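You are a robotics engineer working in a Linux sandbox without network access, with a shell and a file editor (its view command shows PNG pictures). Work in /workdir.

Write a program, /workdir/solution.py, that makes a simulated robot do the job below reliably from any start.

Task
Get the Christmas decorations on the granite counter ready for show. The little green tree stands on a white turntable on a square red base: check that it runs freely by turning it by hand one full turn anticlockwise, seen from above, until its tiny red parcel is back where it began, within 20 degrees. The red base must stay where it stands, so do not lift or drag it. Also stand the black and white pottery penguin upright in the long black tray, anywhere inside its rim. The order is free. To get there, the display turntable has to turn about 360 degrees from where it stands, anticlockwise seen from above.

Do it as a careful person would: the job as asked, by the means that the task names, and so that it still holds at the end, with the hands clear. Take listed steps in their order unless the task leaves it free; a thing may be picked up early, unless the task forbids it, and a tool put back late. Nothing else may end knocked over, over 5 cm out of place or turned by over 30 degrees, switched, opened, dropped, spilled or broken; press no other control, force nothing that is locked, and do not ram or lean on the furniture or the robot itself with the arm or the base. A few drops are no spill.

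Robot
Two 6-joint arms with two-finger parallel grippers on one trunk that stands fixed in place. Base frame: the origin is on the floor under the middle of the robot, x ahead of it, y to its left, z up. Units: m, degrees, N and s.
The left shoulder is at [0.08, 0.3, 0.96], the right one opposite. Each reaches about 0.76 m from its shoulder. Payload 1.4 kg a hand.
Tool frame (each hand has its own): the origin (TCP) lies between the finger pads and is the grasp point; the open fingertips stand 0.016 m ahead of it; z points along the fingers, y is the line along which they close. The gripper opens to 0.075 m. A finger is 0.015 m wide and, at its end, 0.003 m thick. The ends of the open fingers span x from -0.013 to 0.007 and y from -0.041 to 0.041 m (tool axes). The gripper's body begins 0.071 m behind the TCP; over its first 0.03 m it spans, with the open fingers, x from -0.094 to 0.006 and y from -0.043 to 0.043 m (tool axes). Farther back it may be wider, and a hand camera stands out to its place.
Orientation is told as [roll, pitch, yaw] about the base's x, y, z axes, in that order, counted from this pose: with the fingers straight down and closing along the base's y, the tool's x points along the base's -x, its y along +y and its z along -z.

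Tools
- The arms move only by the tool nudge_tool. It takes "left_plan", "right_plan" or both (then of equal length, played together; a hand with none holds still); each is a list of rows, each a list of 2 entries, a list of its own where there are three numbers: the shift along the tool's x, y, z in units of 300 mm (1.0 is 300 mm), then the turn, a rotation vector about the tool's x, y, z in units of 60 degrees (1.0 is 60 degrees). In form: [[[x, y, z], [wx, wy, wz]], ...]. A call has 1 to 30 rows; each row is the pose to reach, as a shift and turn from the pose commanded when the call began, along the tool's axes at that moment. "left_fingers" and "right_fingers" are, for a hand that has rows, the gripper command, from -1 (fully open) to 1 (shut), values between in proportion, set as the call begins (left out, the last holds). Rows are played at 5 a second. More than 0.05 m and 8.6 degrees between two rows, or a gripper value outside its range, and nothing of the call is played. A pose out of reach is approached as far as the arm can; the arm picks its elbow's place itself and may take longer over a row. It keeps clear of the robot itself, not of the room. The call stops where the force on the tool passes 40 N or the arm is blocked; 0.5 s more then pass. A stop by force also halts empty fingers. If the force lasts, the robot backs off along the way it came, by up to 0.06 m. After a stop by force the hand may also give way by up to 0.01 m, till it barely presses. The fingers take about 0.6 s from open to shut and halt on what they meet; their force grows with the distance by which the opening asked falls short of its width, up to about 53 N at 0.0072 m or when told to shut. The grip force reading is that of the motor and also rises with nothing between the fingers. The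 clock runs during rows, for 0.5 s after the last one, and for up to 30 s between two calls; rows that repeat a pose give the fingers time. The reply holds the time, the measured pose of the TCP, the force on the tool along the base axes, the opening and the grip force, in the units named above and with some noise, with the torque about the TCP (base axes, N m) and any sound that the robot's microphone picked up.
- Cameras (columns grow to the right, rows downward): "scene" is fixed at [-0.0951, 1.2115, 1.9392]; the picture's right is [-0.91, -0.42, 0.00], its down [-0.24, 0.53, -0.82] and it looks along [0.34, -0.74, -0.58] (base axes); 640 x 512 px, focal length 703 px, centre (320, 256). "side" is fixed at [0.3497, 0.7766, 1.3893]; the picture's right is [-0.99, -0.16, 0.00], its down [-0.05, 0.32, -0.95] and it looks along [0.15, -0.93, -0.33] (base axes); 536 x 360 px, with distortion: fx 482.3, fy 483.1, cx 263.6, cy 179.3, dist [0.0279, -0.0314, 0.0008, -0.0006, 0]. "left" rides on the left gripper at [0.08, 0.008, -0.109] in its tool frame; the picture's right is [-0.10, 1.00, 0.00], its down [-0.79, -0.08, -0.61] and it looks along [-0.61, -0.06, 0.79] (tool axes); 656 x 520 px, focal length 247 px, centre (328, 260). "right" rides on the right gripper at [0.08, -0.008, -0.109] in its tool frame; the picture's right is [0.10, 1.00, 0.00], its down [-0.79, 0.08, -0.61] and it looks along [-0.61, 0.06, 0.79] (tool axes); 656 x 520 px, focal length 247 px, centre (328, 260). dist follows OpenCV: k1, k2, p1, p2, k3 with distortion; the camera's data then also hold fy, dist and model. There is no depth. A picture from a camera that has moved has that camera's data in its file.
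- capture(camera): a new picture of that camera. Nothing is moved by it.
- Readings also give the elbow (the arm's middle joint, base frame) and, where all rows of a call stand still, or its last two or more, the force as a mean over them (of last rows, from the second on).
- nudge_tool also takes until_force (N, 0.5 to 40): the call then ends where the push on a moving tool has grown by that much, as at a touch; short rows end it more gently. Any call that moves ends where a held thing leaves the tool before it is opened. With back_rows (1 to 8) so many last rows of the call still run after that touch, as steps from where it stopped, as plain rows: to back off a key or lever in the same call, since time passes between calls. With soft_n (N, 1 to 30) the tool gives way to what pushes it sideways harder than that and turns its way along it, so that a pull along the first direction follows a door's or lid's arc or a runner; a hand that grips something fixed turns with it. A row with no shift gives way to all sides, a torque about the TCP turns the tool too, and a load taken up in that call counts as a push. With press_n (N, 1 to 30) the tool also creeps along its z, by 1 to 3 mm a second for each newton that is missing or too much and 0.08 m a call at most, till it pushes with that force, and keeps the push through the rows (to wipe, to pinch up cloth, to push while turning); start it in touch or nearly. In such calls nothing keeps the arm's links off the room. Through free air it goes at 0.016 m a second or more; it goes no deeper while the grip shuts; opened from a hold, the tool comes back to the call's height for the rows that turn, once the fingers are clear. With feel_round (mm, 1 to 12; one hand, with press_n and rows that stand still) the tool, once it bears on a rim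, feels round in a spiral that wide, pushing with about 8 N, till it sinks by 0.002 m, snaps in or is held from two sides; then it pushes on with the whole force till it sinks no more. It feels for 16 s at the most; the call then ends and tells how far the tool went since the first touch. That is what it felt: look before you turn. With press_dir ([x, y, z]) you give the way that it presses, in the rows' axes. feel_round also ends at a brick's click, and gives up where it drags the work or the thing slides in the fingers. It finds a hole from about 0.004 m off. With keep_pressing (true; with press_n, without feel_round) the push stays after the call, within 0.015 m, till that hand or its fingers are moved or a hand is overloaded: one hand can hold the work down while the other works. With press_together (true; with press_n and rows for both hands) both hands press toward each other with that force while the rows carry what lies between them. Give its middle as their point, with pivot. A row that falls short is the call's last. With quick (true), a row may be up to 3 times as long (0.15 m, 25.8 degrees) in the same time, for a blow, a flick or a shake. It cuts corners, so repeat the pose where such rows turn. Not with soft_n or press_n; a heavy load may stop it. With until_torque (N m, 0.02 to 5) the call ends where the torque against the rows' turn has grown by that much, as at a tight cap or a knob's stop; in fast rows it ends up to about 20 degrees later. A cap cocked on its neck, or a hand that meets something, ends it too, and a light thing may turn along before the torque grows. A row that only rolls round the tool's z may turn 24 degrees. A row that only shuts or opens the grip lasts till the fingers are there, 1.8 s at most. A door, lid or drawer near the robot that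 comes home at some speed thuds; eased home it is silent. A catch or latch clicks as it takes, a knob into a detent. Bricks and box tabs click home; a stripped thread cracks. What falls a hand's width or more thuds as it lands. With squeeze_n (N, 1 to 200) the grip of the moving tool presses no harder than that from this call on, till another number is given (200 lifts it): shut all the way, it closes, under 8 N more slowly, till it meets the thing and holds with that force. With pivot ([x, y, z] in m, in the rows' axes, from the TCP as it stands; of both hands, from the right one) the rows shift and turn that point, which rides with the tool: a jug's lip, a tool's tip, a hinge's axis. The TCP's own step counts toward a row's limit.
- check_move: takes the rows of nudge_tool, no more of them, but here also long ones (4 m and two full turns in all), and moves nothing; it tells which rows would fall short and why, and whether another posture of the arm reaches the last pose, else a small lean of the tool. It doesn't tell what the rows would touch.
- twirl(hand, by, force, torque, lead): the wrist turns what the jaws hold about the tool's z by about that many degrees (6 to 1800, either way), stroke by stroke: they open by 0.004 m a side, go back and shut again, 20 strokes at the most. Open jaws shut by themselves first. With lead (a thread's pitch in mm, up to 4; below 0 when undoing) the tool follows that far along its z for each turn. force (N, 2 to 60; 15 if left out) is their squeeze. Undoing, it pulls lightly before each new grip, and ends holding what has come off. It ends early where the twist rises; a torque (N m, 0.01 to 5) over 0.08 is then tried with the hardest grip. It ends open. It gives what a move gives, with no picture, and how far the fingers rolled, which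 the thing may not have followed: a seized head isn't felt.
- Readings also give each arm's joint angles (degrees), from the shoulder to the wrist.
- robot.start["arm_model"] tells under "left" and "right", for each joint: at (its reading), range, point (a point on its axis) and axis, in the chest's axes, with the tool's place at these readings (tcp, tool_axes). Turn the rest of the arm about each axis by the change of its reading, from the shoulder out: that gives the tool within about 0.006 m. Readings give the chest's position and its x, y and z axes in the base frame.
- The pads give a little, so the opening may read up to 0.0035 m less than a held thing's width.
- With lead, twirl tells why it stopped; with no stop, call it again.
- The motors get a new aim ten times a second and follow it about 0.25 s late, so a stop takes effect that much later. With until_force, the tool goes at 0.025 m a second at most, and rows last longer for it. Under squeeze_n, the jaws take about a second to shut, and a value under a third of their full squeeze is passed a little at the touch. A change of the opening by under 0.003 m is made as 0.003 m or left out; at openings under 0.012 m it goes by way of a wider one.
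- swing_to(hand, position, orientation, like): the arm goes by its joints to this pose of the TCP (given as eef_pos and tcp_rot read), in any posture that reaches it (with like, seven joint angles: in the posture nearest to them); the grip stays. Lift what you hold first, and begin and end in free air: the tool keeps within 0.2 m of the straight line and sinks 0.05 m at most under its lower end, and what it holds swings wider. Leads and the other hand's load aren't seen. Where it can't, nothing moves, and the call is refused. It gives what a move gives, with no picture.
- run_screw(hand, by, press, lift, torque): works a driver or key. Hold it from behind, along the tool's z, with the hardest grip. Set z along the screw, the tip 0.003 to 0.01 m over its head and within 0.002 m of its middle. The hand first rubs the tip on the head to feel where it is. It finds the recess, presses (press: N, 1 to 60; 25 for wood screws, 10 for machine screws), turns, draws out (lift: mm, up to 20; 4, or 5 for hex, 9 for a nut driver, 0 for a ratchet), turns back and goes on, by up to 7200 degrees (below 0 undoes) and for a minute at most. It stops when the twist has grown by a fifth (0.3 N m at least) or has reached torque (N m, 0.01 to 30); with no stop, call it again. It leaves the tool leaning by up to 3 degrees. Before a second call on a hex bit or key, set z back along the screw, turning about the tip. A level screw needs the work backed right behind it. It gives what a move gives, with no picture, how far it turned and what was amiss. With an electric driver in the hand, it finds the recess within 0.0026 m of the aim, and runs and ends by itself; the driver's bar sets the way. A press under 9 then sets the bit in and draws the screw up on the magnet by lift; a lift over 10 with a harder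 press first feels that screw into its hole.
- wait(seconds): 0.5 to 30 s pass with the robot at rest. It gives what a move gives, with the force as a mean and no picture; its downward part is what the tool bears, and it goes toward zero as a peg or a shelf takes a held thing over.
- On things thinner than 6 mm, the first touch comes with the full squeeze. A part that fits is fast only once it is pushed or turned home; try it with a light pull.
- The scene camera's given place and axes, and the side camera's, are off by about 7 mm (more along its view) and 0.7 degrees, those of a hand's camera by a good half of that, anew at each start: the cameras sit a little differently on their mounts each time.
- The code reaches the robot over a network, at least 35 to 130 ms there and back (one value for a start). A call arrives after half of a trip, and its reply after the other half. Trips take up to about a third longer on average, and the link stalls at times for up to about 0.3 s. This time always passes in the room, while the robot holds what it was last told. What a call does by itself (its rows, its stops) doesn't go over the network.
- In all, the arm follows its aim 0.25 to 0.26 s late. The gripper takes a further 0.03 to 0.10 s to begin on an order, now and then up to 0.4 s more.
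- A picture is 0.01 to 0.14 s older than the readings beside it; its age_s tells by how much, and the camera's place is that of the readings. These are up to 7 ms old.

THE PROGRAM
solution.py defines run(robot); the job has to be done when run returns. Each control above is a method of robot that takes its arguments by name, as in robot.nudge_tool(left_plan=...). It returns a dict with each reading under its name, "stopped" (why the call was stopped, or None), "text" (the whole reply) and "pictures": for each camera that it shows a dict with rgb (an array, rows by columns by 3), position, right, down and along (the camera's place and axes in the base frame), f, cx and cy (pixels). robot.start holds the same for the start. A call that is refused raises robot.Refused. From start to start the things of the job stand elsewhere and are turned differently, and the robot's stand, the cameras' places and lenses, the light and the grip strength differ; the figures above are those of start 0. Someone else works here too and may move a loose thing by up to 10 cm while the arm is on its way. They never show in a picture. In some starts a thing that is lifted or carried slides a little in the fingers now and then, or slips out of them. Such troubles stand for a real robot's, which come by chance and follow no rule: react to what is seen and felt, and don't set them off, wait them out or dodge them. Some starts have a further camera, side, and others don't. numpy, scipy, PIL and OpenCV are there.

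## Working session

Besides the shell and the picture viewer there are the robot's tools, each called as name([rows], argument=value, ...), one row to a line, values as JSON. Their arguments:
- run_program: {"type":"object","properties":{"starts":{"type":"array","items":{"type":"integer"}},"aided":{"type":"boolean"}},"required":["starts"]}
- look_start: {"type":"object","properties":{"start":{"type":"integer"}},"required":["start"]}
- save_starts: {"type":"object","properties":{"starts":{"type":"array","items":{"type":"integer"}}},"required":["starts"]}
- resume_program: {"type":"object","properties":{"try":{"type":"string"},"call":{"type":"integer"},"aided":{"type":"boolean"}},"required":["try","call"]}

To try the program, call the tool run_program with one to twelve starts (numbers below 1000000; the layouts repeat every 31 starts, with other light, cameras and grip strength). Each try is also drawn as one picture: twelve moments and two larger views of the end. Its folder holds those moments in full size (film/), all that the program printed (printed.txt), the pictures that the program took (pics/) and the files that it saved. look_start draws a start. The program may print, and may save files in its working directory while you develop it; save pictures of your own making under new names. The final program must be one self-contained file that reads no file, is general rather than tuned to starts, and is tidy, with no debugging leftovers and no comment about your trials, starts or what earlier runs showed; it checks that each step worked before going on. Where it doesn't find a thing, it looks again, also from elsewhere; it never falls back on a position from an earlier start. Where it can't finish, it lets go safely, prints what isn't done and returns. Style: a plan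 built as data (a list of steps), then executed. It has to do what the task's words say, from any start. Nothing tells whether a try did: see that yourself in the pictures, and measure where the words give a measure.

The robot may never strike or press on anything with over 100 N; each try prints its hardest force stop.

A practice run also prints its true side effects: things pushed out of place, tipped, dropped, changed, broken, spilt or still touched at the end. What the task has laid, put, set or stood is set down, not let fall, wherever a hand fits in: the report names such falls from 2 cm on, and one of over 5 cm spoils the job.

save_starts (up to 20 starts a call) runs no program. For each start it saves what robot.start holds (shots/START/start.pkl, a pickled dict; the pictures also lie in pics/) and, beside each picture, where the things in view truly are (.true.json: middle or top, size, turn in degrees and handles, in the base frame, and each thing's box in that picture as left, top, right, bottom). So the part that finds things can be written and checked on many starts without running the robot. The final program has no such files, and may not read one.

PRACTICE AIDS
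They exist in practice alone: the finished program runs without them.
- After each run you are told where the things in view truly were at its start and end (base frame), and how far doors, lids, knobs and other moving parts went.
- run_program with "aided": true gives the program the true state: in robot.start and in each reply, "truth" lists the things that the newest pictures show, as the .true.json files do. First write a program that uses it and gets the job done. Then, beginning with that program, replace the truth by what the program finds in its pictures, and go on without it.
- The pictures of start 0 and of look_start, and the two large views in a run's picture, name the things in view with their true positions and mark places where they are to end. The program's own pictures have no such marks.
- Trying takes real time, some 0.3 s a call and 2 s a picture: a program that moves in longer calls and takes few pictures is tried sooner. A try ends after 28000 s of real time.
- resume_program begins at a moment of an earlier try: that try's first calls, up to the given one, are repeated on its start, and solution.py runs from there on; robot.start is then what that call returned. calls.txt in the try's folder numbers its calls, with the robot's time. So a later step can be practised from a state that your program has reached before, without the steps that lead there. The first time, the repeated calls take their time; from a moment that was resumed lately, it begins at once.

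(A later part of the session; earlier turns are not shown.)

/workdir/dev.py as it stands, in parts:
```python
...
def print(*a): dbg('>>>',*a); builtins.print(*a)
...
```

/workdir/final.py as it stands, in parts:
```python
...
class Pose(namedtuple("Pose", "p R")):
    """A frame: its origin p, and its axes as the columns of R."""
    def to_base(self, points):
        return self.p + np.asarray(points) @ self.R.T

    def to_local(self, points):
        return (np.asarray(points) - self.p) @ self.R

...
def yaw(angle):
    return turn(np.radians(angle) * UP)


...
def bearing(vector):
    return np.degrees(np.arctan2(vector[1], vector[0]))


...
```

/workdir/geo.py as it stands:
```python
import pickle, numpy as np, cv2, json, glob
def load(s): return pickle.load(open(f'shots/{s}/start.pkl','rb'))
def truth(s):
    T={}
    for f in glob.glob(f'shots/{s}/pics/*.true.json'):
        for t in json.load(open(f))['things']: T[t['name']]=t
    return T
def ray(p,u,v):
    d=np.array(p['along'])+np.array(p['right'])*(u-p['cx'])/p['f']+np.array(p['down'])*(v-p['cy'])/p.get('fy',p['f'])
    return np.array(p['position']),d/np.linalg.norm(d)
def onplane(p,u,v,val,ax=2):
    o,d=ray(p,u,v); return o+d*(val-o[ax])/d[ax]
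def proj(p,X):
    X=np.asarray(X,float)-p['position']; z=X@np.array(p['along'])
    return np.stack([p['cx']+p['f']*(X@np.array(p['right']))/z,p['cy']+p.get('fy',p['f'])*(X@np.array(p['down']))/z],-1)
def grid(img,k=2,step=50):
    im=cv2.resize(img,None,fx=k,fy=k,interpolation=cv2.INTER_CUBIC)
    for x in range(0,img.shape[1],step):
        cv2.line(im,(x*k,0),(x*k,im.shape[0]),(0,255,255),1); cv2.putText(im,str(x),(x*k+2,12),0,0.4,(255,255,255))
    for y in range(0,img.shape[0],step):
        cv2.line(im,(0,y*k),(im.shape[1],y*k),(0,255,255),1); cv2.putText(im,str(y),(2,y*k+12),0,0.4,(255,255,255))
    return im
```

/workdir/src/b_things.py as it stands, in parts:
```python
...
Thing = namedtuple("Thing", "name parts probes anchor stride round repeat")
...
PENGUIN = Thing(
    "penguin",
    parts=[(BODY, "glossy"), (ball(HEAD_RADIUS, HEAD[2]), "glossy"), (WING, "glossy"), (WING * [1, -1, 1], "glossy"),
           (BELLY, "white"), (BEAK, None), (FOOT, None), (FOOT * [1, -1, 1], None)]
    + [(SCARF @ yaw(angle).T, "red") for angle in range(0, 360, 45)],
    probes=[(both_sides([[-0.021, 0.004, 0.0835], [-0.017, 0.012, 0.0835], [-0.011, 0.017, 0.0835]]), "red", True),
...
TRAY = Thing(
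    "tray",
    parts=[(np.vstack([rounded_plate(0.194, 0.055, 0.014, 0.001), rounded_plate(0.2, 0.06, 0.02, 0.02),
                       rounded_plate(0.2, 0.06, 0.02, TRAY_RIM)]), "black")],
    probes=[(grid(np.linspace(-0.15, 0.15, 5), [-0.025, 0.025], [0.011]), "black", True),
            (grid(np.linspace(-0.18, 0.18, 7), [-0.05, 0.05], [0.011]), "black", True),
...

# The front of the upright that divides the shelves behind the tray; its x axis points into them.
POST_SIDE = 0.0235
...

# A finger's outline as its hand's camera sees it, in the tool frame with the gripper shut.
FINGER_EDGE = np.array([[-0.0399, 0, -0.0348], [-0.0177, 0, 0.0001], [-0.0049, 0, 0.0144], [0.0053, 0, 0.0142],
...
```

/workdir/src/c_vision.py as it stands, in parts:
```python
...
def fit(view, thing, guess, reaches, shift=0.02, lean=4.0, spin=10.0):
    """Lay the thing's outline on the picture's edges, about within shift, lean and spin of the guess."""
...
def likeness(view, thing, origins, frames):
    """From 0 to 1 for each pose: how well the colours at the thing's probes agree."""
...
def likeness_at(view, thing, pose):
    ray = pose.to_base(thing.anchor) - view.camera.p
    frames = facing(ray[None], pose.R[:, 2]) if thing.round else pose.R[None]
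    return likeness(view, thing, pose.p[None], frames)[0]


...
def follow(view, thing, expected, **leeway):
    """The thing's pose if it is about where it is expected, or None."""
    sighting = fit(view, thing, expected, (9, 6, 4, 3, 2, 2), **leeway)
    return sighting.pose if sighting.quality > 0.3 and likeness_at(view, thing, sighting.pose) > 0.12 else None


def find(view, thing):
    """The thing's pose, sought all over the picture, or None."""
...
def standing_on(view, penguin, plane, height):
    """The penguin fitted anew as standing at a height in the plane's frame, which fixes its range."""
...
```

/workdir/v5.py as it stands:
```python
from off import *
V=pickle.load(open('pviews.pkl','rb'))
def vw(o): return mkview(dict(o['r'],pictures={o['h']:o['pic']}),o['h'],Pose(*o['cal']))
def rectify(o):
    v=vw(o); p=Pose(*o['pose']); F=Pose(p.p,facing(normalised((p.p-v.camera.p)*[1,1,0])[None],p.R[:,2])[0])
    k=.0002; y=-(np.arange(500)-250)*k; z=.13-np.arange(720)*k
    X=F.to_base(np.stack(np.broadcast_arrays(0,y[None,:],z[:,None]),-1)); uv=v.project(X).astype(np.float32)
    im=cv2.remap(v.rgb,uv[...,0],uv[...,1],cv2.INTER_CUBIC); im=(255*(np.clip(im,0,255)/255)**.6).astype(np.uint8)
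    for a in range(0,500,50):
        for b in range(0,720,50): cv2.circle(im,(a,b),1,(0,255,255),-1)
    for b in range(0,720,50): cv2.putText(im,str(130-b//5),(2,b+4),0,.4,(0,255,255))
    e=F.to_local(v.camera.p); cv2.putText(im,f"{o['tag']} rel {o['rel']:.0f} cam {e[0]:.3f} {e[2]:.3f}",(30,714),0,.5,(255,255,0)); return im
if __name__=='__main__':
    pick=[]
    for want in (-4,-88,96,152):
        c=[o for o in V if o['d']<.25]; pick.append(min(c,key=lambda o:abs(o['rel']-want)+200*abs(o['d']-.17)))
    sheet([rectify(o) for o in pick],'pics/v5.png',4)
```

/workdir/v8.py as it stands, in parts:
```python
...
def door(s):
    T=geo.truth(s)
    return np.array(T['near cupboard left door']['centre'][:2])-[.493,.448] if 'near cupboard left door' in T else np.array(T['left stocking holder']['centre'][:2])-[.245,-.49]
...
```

```bash
cd /workdir; for s in 008_start7 008_start16 006_start16; do echo == $s; grep -n "GRASP" -A26 runs/$s/out.txt | cut -c1-230 | grep -v "park" | tail -42; done
```

```text
== 008_start7
164-#129 t=227.7 lift r at [ 0.7298 -0.162   1.0788] dip 17 az 13 lag [-1.4  0.2 -5.5] [-0.1  0.5  0.2] F [12.1, 3.6, 5.2] w 0.0187 g 0.1 el 39.0 stopped in row 8 (right hand): the held thing left the tool; the commanded pose is n
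165->>> Lift: the right arm stopped short: stopped in row 8 (right hand): the held thing left the tool; the commanded pose is now the measured one.
166-#130 t=229.7 withdraw/lift r at [ 0.7256 -0.1621  1.1376] dip 13 az 13 lag [-3.   0.1 10.3] [ 0.1 -0.8  0.1] F [-2.2, -0.3, -1.1] w 0.0 g 41.7 el 17.6 
167->>> Lift: the penguin is not in the fingers.
168-#131 t=231.5 withdraw/let_go r at [ 0.7239 -0.1574  1.1383] dip 13 az 14 lag [-4.7  4.8 11. ] [ 0.4 -0.7  0.9] F [-2.5, 0.3, 1.1] w 0.0662 g 0.0 el 15.5 
169-#132 t=233.5 withdraw/let_go r at [ 0.6535 -0.1756  1.1651] dip 15 az 13 lag [ 0.6  3.5 -1.8] [0.1 0.8 0.5] F [5.6, 1.8, 3.5] w 0.0662 g 0.2 el 57.5 
171-#134 t=241.0 survey/seek/bring r at [ 0.3094 -0.2098  1.0068] dip 79 az 1 lag [-0.6  0.2  6.8] [ 0.1 -0.9  0.2] F [0.7, 0.4, 1.2] w 0.0 g 7.2 el 99.3 
172-#135 t=243.6 survey/seek/bring r at [ 0.3774 -0.1698  1.1491] dip 46 az 12 lag [-2.6  0.2 -0.9] [-0.1  0.8 -0.3] F [0.6, 0.3, -1.3] w 0.0 g 7.5 el 78.3 
173-    find penguin: [ 0.7557 -0.1543  0.9284] tilt 2 q 0.92 l 0.77 head in tool [-185.7  -65.6  346.7] | true [0.732, -0.161, 0.994] -111.0 0
174-    find tray: [ 0.6032 -0.2292  0.9334] tilt 2 q 0.88 l 0.84 | true [0.6, -0.235, 0.945] -90.0 0
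175-    find tree display: [0.6044 0.0866 0.9447] tilt 2 q 0.97 l 0.70 | true [0.598, 0.08, 0.959] -91.0 0
176:    GRASP right az 2 dip 18 clear 0.142 penguin [ 0.7376 -0.1567  0.9354] place [ 0.6043 -0.1548  0.9401]
177-#137 t=248.8 survey/bring r at [ 0.4429 -0.2096  1.1629] dip 44 az 7 lag [-2.   1.2  6.1] [ 0.2 -0.7 -0.2] F [-3.3, 0.8, -3.8] w 0.0 g 7.6 el 65.2 
178-    find penguin: [ 0.7506 -0.1555  0.9316] tilt 2 q 0.87 l 0.76 head in tool [-126.5   15.   315.4] | true [0.732, -0.161, 0.994] -111.0 0
179-    find tray: [ 0.6053 -0.23    0.9351] tilt 2 q 0.90 l 0.75 | true [0.6, -0.235, 0.945] -90.0 0
180:    GRASP right az 2 dip 16 clear 0.143 penguin [ 0.7408 -0.1574  0.9364] place [ 0.6065 -0.1556  0.9416]
181-#139 t=253.9 reach_head r at [ 0.6367 -0.1658  1.1011] dip 17 az 3 lag [-5.4 -0.9  2.3] [0.3 0.4 0.1] F [-4.7, -1.7, -0.7] w 0.0542 g 0.0 el 77.7 
182-    find penguin: [ 0.7379 -0.1547  0.9385] tilt 2 q 0.82 l 0.41 head in tool [ 29.5   1.8 114.9] | true [0.732, -0.161, 0.994] -111.0 0
183-#141 t=255.5 reach_head r at [ 0.6761 -0.159   1.0712] dip 16 az 2 lag [-6.1  1.5  6. ] [ 0.2  0.2 -0. ] F [-6.4, -1.1, -1.3] w 0.0542 g 0.0 el 70.3 
184-    find penguin: [ 0.7352 -0.159   0.938 ] tilt 2 q 0.80 l 0.49 head in tool [13.3 -7.1 66. ] | true [0.732, -0.161, 0.994] -111.0 0
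185-    BEAK 0 -23
186-#143 t=258.2 reach_head r at [ 0.7317 -0.1619  1.0496] dip 17 az 2 lag [-2.2  1.1 12.6] [ 0.4 -0.9 -0.2] F [-8.6, -1.6, -3.2] w 0.0542 g 0.1 el 46.7 
187-    find penguin: [ 0.7359 -0.1599  0.9387] tilt 2 q 0.52 l 0.59 head in tool [ 8.5 -1.9  4.2] | true [0.732, -0.161, 0.994] -111.0 0
188-#145 t=259.6 reach_head r at [ 0.7315 -0.1635  1.0369] dip 18 az 3 lag [-2.   1.  11.9] [ 0.3 -0.6 -0.1] F [-7.1, -0.7, -0.4] w 0.0542 g 0.0 el 48.0 
189-    find penguin: [ 0.7355 -0.1602  0.939 ] tilt 3 q 0.47 l 0.61 head in tool [-5.4 -0.9  4.7] | true [0.732, -0.161, 0.994] -111.0 0
190-#147 t=261.7 grip r at [ 0.7316 -0.1639  1.0375] dip 18 az 2 lag [-1.9  0.6 12.5] [ 0.3 -0.7 -0.2] F [-1.1, -0.5, 1.7] w 0.0413 g 26.2 el 47.9 
191-    find penguin: [ 0.7376 -0.1586  0.9404] tilt 3 q 0.48 l 0.41 head in tool [-6.4 -0.4  5.5] | true [0.732, -0.161, 0.995] -111.0 0
192-#149 t=264.0 lift r at [ 0.7308 -0.164   1.0718] dip 19 az 2 lag [ -5.5  -0.3 -14.1] [-0.3  3.1  0.1] F [-15.5, -3.4, -6.6] w 0.0413 g 25.8 el 34.1 
193-    find penguin: [ 0.7357 -0.1591  0.9747] tilt 3 q 0.42 l 0.35 head in tool [-6.5 -0.3  5.6] | true [0.731, -0.161, 1.028] -111.0 1
194-    find penguin: [ 0.7244 -0.1644  0.9697] tilt 2 q 0.42 l 0.43 head in tool [ 1.4  0.2 -2.3] | true [0.731, -0.161, 1.028] -111.0 1
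195-#152 t=267.0 carry/hold_over r at [ 0.608  -0.1635  1.064 ] dip 18 az 3 lag [ -3.4  -2.6 -25.3] [-1.7  4.5  0.3] F [5.2, 1.2, -0.2] w 0.0413 g 26.6 el 92.3 
196-    find penguin: [ 0.6206 -0.1625  0.9662] tilt 4 q 0.41 l 0.46 head in tool [-5.1  1.6  4.4] | true [0.61, -0.163, 1.021] -112.0 2
197-#154 t=269.0 carry/hold_over r at [ 0.5964 -0.1616  1.0678] dip 22 az 3 lag [ -4.3  -1.6 -28.9] [-1.9  4.3  0.2] F [1.8, 0.1, -4.5] w 0.0413 g 26.0 el 89.5 
198-    find penguin: [ 0.603  -0.1575  0.9693] tilt 1 q 0.41 l 0.49 head in tool [-4.4  2.7  3.2] | true [0.595, -0.16, 1.025] -112.0 3
199-#156 t=270.9 set_down r at [ 0.596  -0.1623  1.0576] dip 22 az 4 lag [ -7.   -0.3 -14.1] [-1.6  3.3  0.3] F [0.1, 1.0, -0.6] w 0.0413 g 25.8 el 91.6 
200-#157 t=271.9 set_down r at [ 0.5958 -0.1625  1.054 ] dip 22 az 4 lag [ -7.2  -0.5 -12.7] [-1.6  3.3  0.3] F [0.0, 0.1, -0.3] w 0.0413 g 26.0 el 92.4 
201-#158 t=272.9 set_down r at [ 0.5954 -0.1627  1.049 ] dip 22 az 4 lag [ -7.6  -0.7 -12.7] [-1.6  3.3  0.3] F [-1.1, 1.3, -0.2] w 0.0413 g 26.3 el 93.5 
202-#159 t=273.9 set_down r at [ 0.5953 -0.1625  1.0468] dip 22 az 4 lag [-7.7 -0.5 -9.9] [-1.5  3.1  0.4] F [0.2, 0.7, -0.5] w 0.0413 g 25.8 el 94.2 
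203-#160 t=274.9 set_down r at [ 0.5957 -0.1625  1.0424] dip 22 az 4 lag [-7.3 -0.5 -9.3] [-1.4  2.9  0.3] F [-0.4, 0.0, 0.2] w 0.0413 g 25.7 el 95.2 
204-#161 t=275.8 set_down r at [ 0.5973 -0.1621  1.0423] dip 21 az 4 lag [-5.7 -0.1 -4.4] [-1.2  2.1  0.3] F [0.2, 0.8, 0.8] w 0.0413 g 26.2 el 96.0 
205-#162 t=276.8 set_down r at [ 0.5987 -0.1618  1.042 ] dip 20 az 4 lag [-4.3  0.2  0.3] [-0.9  1.2  0.3] F [-0.2, 1.5, 1.0] w 0.0413 g 25.4 el 96.7 
206-#163 t=277.8 set_down r at [ 0.5982 -0.1613  1.0421] dip 20 az 4 lag [-0.5  0.5  0.1] [-0.   0.1  0. ] F [-0.5, -0.2, -2.2] w 0.0413 g 26.3 el 96.7 
== 008_start16
68-    find penguin: [0.6674 0.0968 0.9353] tilt 1 q 0.76 l 0.57 head in tool [ 34.9   6.1 114.1] | true [0.668, 0.09, 0.994] -9.0 0
69-#57 t=118.0 reach_head l at [0.6142 0.0942 1.0738] dip 26 az 2 lag [-3.5 -0.3  2.4] [ 0.1 -0.3  0.4] F [-2.8, 1.1, -0.2] w 0.0543 g 0.1 el 61.9 
70-    find penguin: [0.6612 0.1877 0.9356] tilt 1 q 0.68 l 0.74 head in tool [11.3 91.2 63.3] | true [0.661, 0.182, 0.994] -7.0 0
71->>> Reach head: the penguin is no longer where it stood.
72-#59 t=120.7 withdraw/let_go l at [0.6137 0.0935 1.0744] dip 26 az 2 lag [-4. -1.  3.] [ 0.  -0.3  0.3] F [-0.3, -0.6, 1.0] w 0.0661 g 0.1 el 61.9 
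73-#60 t=122.9 withdraw/let_go l at [0.5508 0.0904 1.1245] dip 27 az 2 lag [ 4.6 -1.6 -2.8] [-0.2 -0.  -0. ] F [4.0, -2.3, 2.4] w 0.0661 g 0.1 el 66.6 
75-#62 t=127.5 survey/seek/bring r at [ 0.3117 -0.2105  1.0029] dip 79 az -0 lag [ 1.7 -0.5  2.9] [-0.1 -0.9  0.2] F [-0.4, -0.3, 1.1] w 0.0 g 44.5 el 99.7 
76-#63 t=130.0 survey/seek/bring r at [ 0.3804 -0.1711  1.1436] dip 46 az 12 lag [ 0.4 -1.1 -6.4] [ 0.1  1.4 -0.3] F [-0.2, -0.2, -3.5] w 0.0 g 44.2 el 79.3 
77-    find penguin: [0.69   0.2054 0.9366] tilt 4 q 0.82 l 0.43 head in tool [-196.8  309.1  335.9] | true [0.661, 0.182, 0.994] -7.0 0
78-    find tray: [ 0.5452 -0.0393  0.9528] tilt 2 q 0.81 l 0.95 | true [0.55, -0.043, 0.945] -90.0 0
79-    find tree display: [0.5549 0.2749 0.9398] tilt 2 q 0.97 l 0.96 | true [0.549, 0.271, 0.959] -90.0 0
80:    GRASP left az -2 dip 26 clear 0.021 penguin [0.6538 0.1784 0.9456] place [0.5457 0.0707 0.9551]
82-#66 t=139.5 survey/bring l at [0.3123 0.2697 1.0018] dip 79 az 1 lag [ 2.3 -0.3  1.8] [ 0.3 -0.6 -0.1] F [0.5, -0.5, 1.8] w 0.0 g 6.6 el 102.5 
83-#67 t=142.7 survey/bring l at [0.3929 0.0662 1.1742] dip 45 az -18 lag [-0.5  0.5  0.2] [-0.5  0.2  0.4] F [0.7, 0.9, -0.9] w 0.0 g 6.2 el 51.7 
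84-    find penguin: [0.6684 0.1894 0.9328] tilt 3 q 0.78 l 0.76 head in tool [-64.8 203.3 260.2] | true [0.661, 0.182, 0.994] -7.0 0
85-    find tray: [ 0.5566 -0.0386  0.9336] tilt 1 q 0.85 l 0.77 | true [0.55, -0.043, 0.945] -90.0 0
86:    GRASP left az 22 dip 26 clear 0.040 penguin [0.664  0.1891 0.936 ] place [0.5562 0.0713 0.9396]
87-#69 t=147.3 reach_head l at [0.5775 0.1513 1.1151] dip 27 az 22 lag [-4.1 -1.2  0.3] [ 0.3  0.5 -0.4] F [-5.6, 3.0, -4.2] w 0.0543 g 0.0 el 55.2 
88-    find penguin: [0.6619 0.1889 0.9351] tilt 1 q 0.70 l 0.68 head in tool [ 28.1   1.2 118.3] | true [0.661, 0.182, 0.994] -7.0 0
89-#71 t=148.8 reach_head l at [0.6119 0.1681 1.0777] dip 26 az 22 lag [-3.2 -0.8  6.8] [-0.  -0.6  0.4] F [-0.1, -1.7, 2.5] w 0.0543 g 0.1 el 60.5 
90-    find penguin: [0.6619 0.1878 0.9348] tilt 0 q 0.72 l 0.76 head in tool [13.5 -1.7 66.7] | true [0.661, 0.182, 0.994] -7.0 0
91-    BEAK -1 64
92-#73 t=151.5 reach_head l at [0.6583 0.1801 1.0364] dip 26 az 23 lag [-4.3 -1.   2.3] [0.2 0.1 0.1] F [-5.6, 1.8, -2.1] w 0.0665 g 0.0 el 53.4 
93-    find penguin: [0.6631 0.1853 0.9353] tilt 1 q 0.63 l 0.72 head in tool [-3.   4.5  5.3] | true [0.661, 0.182, 0.994] -7.0 0
94-#75 t=154.0 grip l at [0.6616 0.1791 1.0393] dip 26 az 22 lag [-1.  -2.   5.2] [-0.4 -0.9  0.3] F [-1.0, -0.3, 0.5] w 0.041 g 29.5 el 52.6 
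95-    find penguin: [0.6608 0.1844 0.937 ] tilt 3 q 0.59 l 0.66 head in tool [-1.2  0.1  4.3] | true [0.663, 0.178, 0.996] -13.0 2
96-#77 t=156.6 lift l at [0.6634 0.1775 1.0787] dip 24 az 22 lag [-2.4 -3.3 -8.4] [-0.2  1.3 -0.7] F [-4.9, 1.5, -1.6] w 0.0213 g 0.1 el 41.6 stopped in row 7 (left hand): the held thing left the tool; the commanded pose is now th
97->>> Lift: the left arm stopped short: stopped in row 7 (left hand): the held thing left the tool; the commanded pose is now the measured one.
98-#78 t=158.6 withdraw/lift l at [0.6623 0.1817 1.1305] dip 21 az 21 lag [-1.4  1.7  3.8] [-0.3 -0.4  0. ] F [-3.4, 1.2, -1.5] w 0.0 g 1.3 el 21.1 
99->>> Lift: the penguin is not in the fingers.
100-#79 t=160.3 withdraw/let_go l at [0.6625 0.182  1.131 ] dip 21 az 21 lag [-1.2  2.   4.3] [-0.4 -0.3  0. ] F [-4.0, 1.3, -1.3] w 0.0657 g 0.0 el 19.0 
101-#80 t=162.3 withdraw/let_go l at [0.599  0.1537 1.1663] dip 22 az 22 lag [ 4.7  1.1 -9.1] [ 0.5  1.  -0.2] F [3.1, -0.2, -0.5] w 0.0657 g 0.1 el 32.8 
103-#82 t=166.9 survey/seek/bring r at [ 0.3123 -0.2103  1.0031] dip 79 az -0 lag [ 2.3 -0.3  3.1] [-0.1 -0.8  0.5] F [0.6, 0.0, -0.8] w 0.0 g 44.7 el 99.5 
104-#83 t=169.4 survey/seek/bring r at [ 0.379  -0.1713  1.1483] dip 46 az 12 lag [-1.  -1.3 -1.7] [-0.2  0.6  0.1] F [0.3, -0.9, -1.2] w 0.0 g 44.5 el 78.9 
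105-    find penguin: NONE | true [0.726, 0.281, 0.963] -27.0 99
106-    find tray: [ 0.5583 -0.0406  0.9437] tilt 1 q 0.90 l 0.75 | true [0.55, -0.043, 0.945] -90.0 0
107-#85 t=172.6 survey/seek/bring r at [ 0.3988 -0.0507  1.1752] dip 44 az 25 lag [-1.2 -0.7  5.2] [ 0.3 -1.   0.2] F [-2.5, -4.1, -4.8] w 0.0 g 44.4 el 50.5 
108-    find penguin: NONE | true [0.726, 0.281, 0.963] -27.0 99
109-    find tray: [ 0.5596 -0.0355  0.9455] tilt 0 q 0.90 l 0.60 | true [0.55, -0.043, 0.945] -90.0 0
110-#87 t=176.2 survey/seek/bring r at [ 0.4103 -0.1778  1.1238] dip 45 az 0 lag [0.3 2.2 3.8] [-0.3 -0.4  0.7] F [2.0, 2.7, 1.8] w 0.0 g 44.9 el 82.2 
111-    find penguin: NONE | true [0.726, 0.281, 0.963] -27.0 99
112-    find tray: [ 0.5469 -0.0409  0.9497] tilt 2 q 0.83 l 0.90 | true [0.55, -0.043, 0.945] -90.0 0
== 006_start16
```

```bash
cd /workdir; python - <<'E'
import geo,numpy as np
for s in range(31):
    T=geo.truth(s)
    k='near cupboard left door'
    d=np.array(T[k]['centre'][:2])-[.493,.448] if k in T else np.array(T['left stocking holder']['centre'][:2])-[.245,-.49]
    p=T.get('pottery penguin');t=T.get('long black tray');D=T.get('turning tree display');c=T.get('tall cookie tin')
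    f=lambda o:'?' if o is None else f"({o['centre'][0]:.3f},{o['centre'][1]:+.3f},{o['yaw']:4.0f})"
    print(s,'off',d.round(2),'post y %.3f'%(d[1]-.0675),'P',f(p),'T',f(t),'D',f(D),'tin',f(c))
E
```

```text
0 off [ 0.  -0.1] post y -0.168 P (0.682,-0.059,  82) T (0.546,-0.133,  88) D (0.550,+0.168, -90) tin (0.600,+0.413, -90)
1 off [0. 0.] post y -0.068 P (0.648,-0.027,-120) T (0.550,-0.045, -90) D (0.550,+0.270, -90) tin (0.600,+0.515, -90)
2 off [ 0.   -0.05] post y -0.117 P (0.675,-0.042, -90) T (0.550,-0.112, -90) D (0.550,+0.203, -90) tin (0.600,+0.448, -90)
3 off [ 0.   -0.05] post y -0.117 P (0.669,+0.001,-107) T (0.550,-0.013, -90) D (0.550,+0.302, -90) tin (0.600,+0.547, -90)
4 off [0. 0.] post y -0.068 P (0.675,+0.027,  74) T (0.550,-0.029, -90) D (0.550,+0.286, -90) tin (0.600,+0.530, -90)
5 off [0. 0.] post y -0.068 P (0.683,-0.006,-171) T (0.550,-0.057, -90) D (0.550,+0.258, -90) tin (0.600,+0.503, -90)
6 off [0. 0.] post y -0.068 P (0.678,+0.005,-160) T (0.550,-0.047, -90) D (0.550,+0.268, -90) tin (0.600,+0.512, -90)
7 off [ 0.05 -0.15] post y -0.218 P (0.727,-0.164, -98) T (0.600,-0.235, -90) D (0.600,+0.080, -90) tin (0.650,+0.325, -90)
8 off [ 0.  -0.1] post y -0.168 P (0.686,-0.092,  51) T (0.545,-0.044, -92) D (0.550,+0.241, -90) tin (0.600,+0.486, -90)
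9 off [ 0.  -0.2] post y -0.268 P (0.686,-0.080,-147) T (0.550,-0.162, -90) D (0.550,+0.153, -90) tin (0.600,+0.398, -90)
10 off [0. 0.] post y -0.068 P (0.686,-0.007, 142) T (0.545,-0.060, -94) D (0.550,+0.269, -90) tin (0.600,+0.514, -90)
11 off [ 0.  -0.2] post y -0.268 P (0.673,-0.154,-163) T (0.550,-0.245, -90) D (0.550,+0.070, -90) tin (0.600,+0.315, -90)
12 off [ 0.  -0.2] post y -0.268 P (0.685,-0.123, -77) T (0.550,-0.224, -90) D (0.550,+0.091, -90) tin (0.600,+0.336, -90)
13 off [ 0.05 -0.05] post y -0.117 P (0.721,+0.054, -89) T (0.588,-0.100,  89) D (0.600,+0.290, -90) tin (0.650,+0.535, -90)
14 off [0. 0.] post y -0.068 P (0.686,+0.021,  72) T (0.541,+0.051,  94) D (0.550,+0.328, -90) tin (0.600,+0.573, -90)
15 off [ 0.   -0.05] post y -0.117 P (0.678,-0.039, -47) T (0.550,+0.007, -90) D (0.550,+0.322, -90) tin (0.600,+0.567, -90)
16 off [ 0.   -0.05] post y -0.117 P (0.668,+0.090,  -9) T (0.550,-0.043, -90) D (0.550,+0.272, -90) tin (0.600,+0.517, -90)
17 off [ 0.   -0.05] post y -0.117 P (0.648,-0.118,-120) T (0.550,-0.137, -90) D (0.550,+0.178, -90) tin (0.600,+0.423, -90)
18 off [ 0.   -0.05] post y -0.117 P (0.680,-0.033, 149) T (0.550,-0.038, -90) D (0.550,+0.277, -90) tin (0.600,+0.522, -90)
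19 off [ 0.  -0.1] post y -0.168 P (0.677,-0.034,-122) T (0.550,-0.100, -90) D (0.550,+0.215, -90) tin (0.600,+0.460, -90)
20 off [ 0.  -0.2] post y -0.268 P (0.689,-0.130,  46) T (0.550,-0.210, -90) D (0.550,+0.105, -90) tin (0.600,+0.350, -90)
21 off [ 0.05 -0.15] post y -0.218 P (0.729,-0.127,  21) T (0.600,-0.161, -90) D (0.600,+0.154, -90) tin (0.650,+0.399, -90)
22 off [ 0.   -0.05] post y -0.117 P (0.668,-0.050,-100) T (0.550,-0.057, -90) D (0.550,+0.258, -90) tin (0.600,+0.503, -90)
23 off [ 0.  -0.2] post y -0.268 P (0.688,-0.072,  92) T (0.550,-0.192, -90) D (0.550,+0.123, -90) tin (0.600,+0.368, -90)
24 off [0.05 0.  ] post y -0.068 P (0.708,-0.114,-166) T (0.580,-0.135, -90) D (0.580,+0.180, -90) tin (0.630,+0.425, -90)
25 off [ 0.05 -0.15] post y -0.218 P (0.739,-0.152, 169) T (0.600,-0.158, -90) D (0.600,+0.157, -90) tin (0.650,+0.402, -90)
26 off [0.05 0.  ] post y -0.068 P (0.738,-0.011,-157) T (0.590,+0.008, -89) D (0.600,+0.332, -90) tin (0.650,+0.577, -90)
27 off [0. 0.] post y -0.068 P (0.655,+0.019,  91) T (0.550,-0.044, -90) D (0.550,+0.271, -90) tin (0.600,+0.516, -90)
28 off [0. 0.] post y -0.068 P (0.676,+0.068, 120) T (0.550,-0.026, -90) D (0.550,+0.289, -90) tin (0.600,+0.534, -90)
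29 off [0. 0.] post y -0.068 P (0.648,-0.060,-120) T (0.550,-0.078, -90) D (0.550,+0.237, -90) tin (0.600,+0.482, -90)
30 off [0. 0.] post y -0.068 P (0.670,-0.129,  80) T (0.550,-0.082, -90) D (0.550,+0.233, -90) tin (0.600,+0.478, -90)
```

```bash
cd /workdir; cp -r src src_v3; python - <<'E'
import re
s=open('src/b_things.py').read()
a=s.index("# The front of the upright that divides"); b=s.index("# A finger's outline as")
s=s[:a]+'''# The front of an upright that divides the shelves behind the tray; its x axis points into them.
POST_SIDE = 0.0235
POST = Thing(
    "shelves' post",
    parts=[(grid([0], [-POST_SIDE, POST_SIDE], [0, 0.32]), "wood")],
    probes=[(grid([0], [-0.016, 0, 0.016], [0.008, 0.02, 0.04, 0.08, 0.14, 0.2]), "wood", True),
            (grid([0], [-0.034], [0.015, 0.05, 0.09, 0.14, 0.2]), "wood", False),
            (grid([0], [0.034], [0.015, 0.05, 0.09, 0.14, 0.2]), "wood", False),
            (grid([0], [-0.016, 0, 0.016], [-0.008, -0.02]), "wood", False)],
    anchor=[0, 0, 0.04], stride=4, round=False, repeat=1)

'''+s[b:]
open('src/b_things.py','w').write(s)
s=open('src/c_vision.py').read()
s=s.rstrip('\n')+'''


def post_near(view, counter, point):
    """The upright that stands on the counter within a hand's length of the point, or None."""
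    steps = np.arange(-0.15, 0.15, 0.005)
    feet = counter.to_base(counter.to_local(point) * [1, 1, 0] + grid(steps, steps, [0]))
    scores = likeness(view, POST, feet, np.broadcast_to(counter.R, (len(feet), 3, 3)))
    return follow(view, POST, Pose(feet[np.argmax(scores)], counter.R), shift=(0.02, 0.02, 0.001), lean=2, spin=1)


'''
open('src/c_vision.py','w').write(s)
E
cat > v9.py <<'E'
from off import *
from v5 import V,vw
from multiprocessing import Pool
import geo,os
from v8 import door
def base(i):
    o=V[i]
    if o['d']<.3: return None
    v=vw(o); p=find(v,PENGUIN); t=find(v,TRAY)
    if p is None or t is None: return None
    return tuple(standing_on(v,p,t,0)),tuple(t)
if __name__=='__main__':
    if not os.path.exists('v9.pkl'):
        with Pool(2) as P: pickle.dump(P.map(base,range(len(V))),open('v9.pkl','wb'))
    B=pickle.load(open('v9.pkl','rb')); ims=[]
    for o,b in zip(V,B):
        if b is None: continue
        v=vw(o); p,t=Pose(*b[0]),Pose(*b[1]); c=Pose(t.p,t.R@yaw(-bearing(t.R[:,0])))
        q=post_near(v,c,p.p); n=int(o['tag'].split('start')[1].split('#')[0]); tru=door(n)+[.686,-.0675]-o['T']['centre'][:2]
        s=f"{o['tag'][:15]:15} {o['h'][0]} d {o['d']:.2f} true {(tru*1000).round()}"
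        if q is None: s+=' NONE'
        else: s+=f" err {(1000*((q.p-p.p)[:2]-tru)).round()} q {fit(v,POST,q,(2,)).quality:.2f} l {likeness_at(v,POST,q):.2f}"
        print(s)
E
time python v9.py
```

```text
004_start1#{'le r d 0.39 true [ 38. -41.] err [-1. -1.] q 0.92 l 0.37
004_start3#{'le r d 0.38 true [  17. -118.] err [-1. -3.] q 0.99 l 0.60
004_start5#{'le r d 0.38 true [  3. -62.] err [-20. -13.] q 1.00 l 0.57
004_start7#{'le r d 0.39 true [  9. -54.] err [-9. -6.] q 0.90 l 0.76
004_start8#{'le r d 0.37 true [  0. -76.] err [ 6. -6.] q 0.99 l 0.57
004_start11#{'l r d 0.37 true [  13. -114.] err [-8.  0.] q 0.92 l 0.51
004_start13#{'l r d 0.60 true [  15. -172.] NONE
004_start14#{'l r d 0.37 true [  0. -89.] err [ 2. -4.] q 0.98 l 0.40
004_start16#{'l r d 0.39 true [  18. -208.] err [-131.  345.] q 0.48 l 0.30
004_start20#{'l r d 0.37 true [  -3. -138.] err [  3. -10.] q 0.97 l 0.57
004_start26#{'l r d 0.36 true [ -2. -57.] err [-4. -4.] q 1.00 l 0.38
004_start30#{'l r d 0.38 true [16. 62.] err [1. 0.] q 0.95 l 0.62
006_start1#510  r d 0.51 true [ 38. -41.] err [17.  2.] q 0.95 l 0.41
006_start1#512  r d 0.44 true [ 38. -41.] err [12. -0.] q 0.95 l 0.55
006_start1#528  r d 0.48 true [ 39. -41.] err [30. 15.] q 0.87 l 0.38
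006_start1#530  r d 0.47 true [ 39. -41.] err [10. -0.] q 0.91 l 0.56
006_start11#510 r d 0.47 true [  13. -114.] err [ 2. -1.] q 0.98 l 0.56
006_start11#512 r d 0.46 true [  13. -114.] err [ 1. -1.] q 0.93 l 0.60
006_start11#541 r d 0.36 true [ 134. -109.] err [-0.  2.] q 0.89 l 0.59
006_start16#510 r d 0.57 true [  18. -208.] NONE
006_start16#514 l d 0.45 true [  18. -208.] err [-41.  18.] q 0.86 l 0.40
006_start16#522 r d 0.55 true [   0. -132.] err [ 0. -4.] q 1.00 l 0.51
006_start16#526 l d 0.47 true [   0. -132.] err [-1. -4.] q 1.00 l 0.60
006_start16#542 r d 0.53 true [  -6. -124.] err [8. 1.] q 0.98 l 0.50
008_start1#50   r d 0.50 true [ 38. -41.] err [21.  3.] q 1.00 l 0.38
008_start1#52   r d 0.45 true [ 38. -41.] err [7. 5.] q 0.93 l 0.50
008_start1#60   r d 0.50 true [ 38. -41.] err [18.  3.] q 0.93 l 0.45
008_start1#62   r d 0.44 true [ 38. -41.] err [10.  0.] q 0.93 l 0.58
008_start5#50   r d 0.52 true [  3. -62.] err [3. 1.] q 1.00 l 0.46
008_start5#52   r d 0.47 true [  3. -62.] err [ 4. -1.] q 1.00 l 0.63
008_start7#50   r d 0.53 true [  9. -54.] err [-5. -2.] q 0.92 l 0.67
008_start7#52   r d 0.47 true [  9. -54.] err [-6. -2.] q 0.89 l 0.60
008_start7#74   r d 0.53 true [  7. -56.] err [-5. -1.] q 0.95 l 0.73
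008_start7#76   r d 0.48 true [  7. -56.] err [-6. -2.] q 0.94 l 0.68
008_start11#50  r d 0.47 true [  13. -114.] err [ 3. -1.] q 0.99 l 0.55
008_start11#52  r d 0.47 true [  13. -114.] err [18. -2.] q 0.93 l 0.54
008_start11#77  r d 0.36 true [ 136. -110.] err [2. 2.] q 0.88 l 0.58
008_start16#50  r d 0.57 true [  18. -208.] NONE
008_start16#54  l d 0.45 true [  18. -208.] err [-43.  21.] q 0.85 l 0.43
008_start16#64  r d 0.63 true [  25. -300.] err [-78. 461.] q 0.56 l 0.23
008_start16#68  l d 0.46 true [  25. -300.] NONE
009_start1#60   r d 0.44 true [ 38. -41.] err [12. -1.] q 0.93 l 0.67
009_start1#81   r d 0.39 true [144. -57.] err [-2. -6.] q 1.00 l 0.33
009_start2#63   r d 0.50 true [ 11. -75.] err [-5. -1.] q 1.00 l 0.66
009_start2#65   r d 0.47 true [ 11. -75.] err [-4. -1.] q 1.00 l 0.79
009_start2#75   r d 0.55 true [-60. -68.] err [-7.  0.] q 0.99 l 0.68
009_start2#77   r d 0.54 true [-60. -68.] err [-8.  0.] q 1.00 l 0.82
009_start2#86   r d 0.54 true [-60. -68.] err [-8. -1.] q 1.00 l 0.70
009_start2#88   r d 0.54 true [-60. -68.] err [-8.  0.] q 1.00 l 0.85
009_start7#50   r d 0.54 true [  9. -54.] err [-5. -2.] q 0.94 l 0.65
009_start7#52   r d 0.48 true [  9. -54.] err [-6. -2.] q 0.89 l 0.59
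009_start7#62   r d 0.51 true [ -15. -149.] err [-8. -3.] q 0.99 l 0.77
009_start10#63  r d 0.52 true [  0. -61.] err [2. 1.] q 1.00 l 0.53
009_start10#65  r d 0.49 true [  0. -61.] err [3. 2.] q 1.00 l 0.85
009_start10#87  r d 0.44 true [122. -68.] err [ 4. -4.] q 1.00 l 0.54
009_start25#62  r d 0.52 true [ -3. -66.] err [ 4. -0.] q 0.98 l 0.58
009_start25#64  r d 0.47 true [ -3. -66.] err [ 2. -1.] q 0.99 l 0.60
009_start25#88  r d 0.40 true [129. -68.] err [-5.  4.] q 0.94 l 0.59
009_start26#59  r d 0.46 true [ -2. -57.] err [-0.  6.] q 1.00 l 0.60
009_start26#67  r d 0.62 true [ -49. -104.] err [-9. -1.] q 1.00 l 0.39
009_start26#71  l d 0.51 true [ -49. -104.] err [-6.  6.] q 1.00 l 0.60
009_start26#79  r d 0.64 true [ -49. -104.] err [-9. -1.] q 1.00 l 0.41
009_start26#83  l d 0.50 true [ -49. -104.] err [-5.  6.] q 0.97 l 0.65
009_start26#91  r d 0.64 true [ -49. -104.] err [-6. -1.] q 1.00 l 0.40
009_start26#95  l d 0.51 true [ -49. -104.] err [-6.  6.] q 0.99 l 0.61
real	1m58.818s
user	3m38.776s
sys	0m2.012s
```

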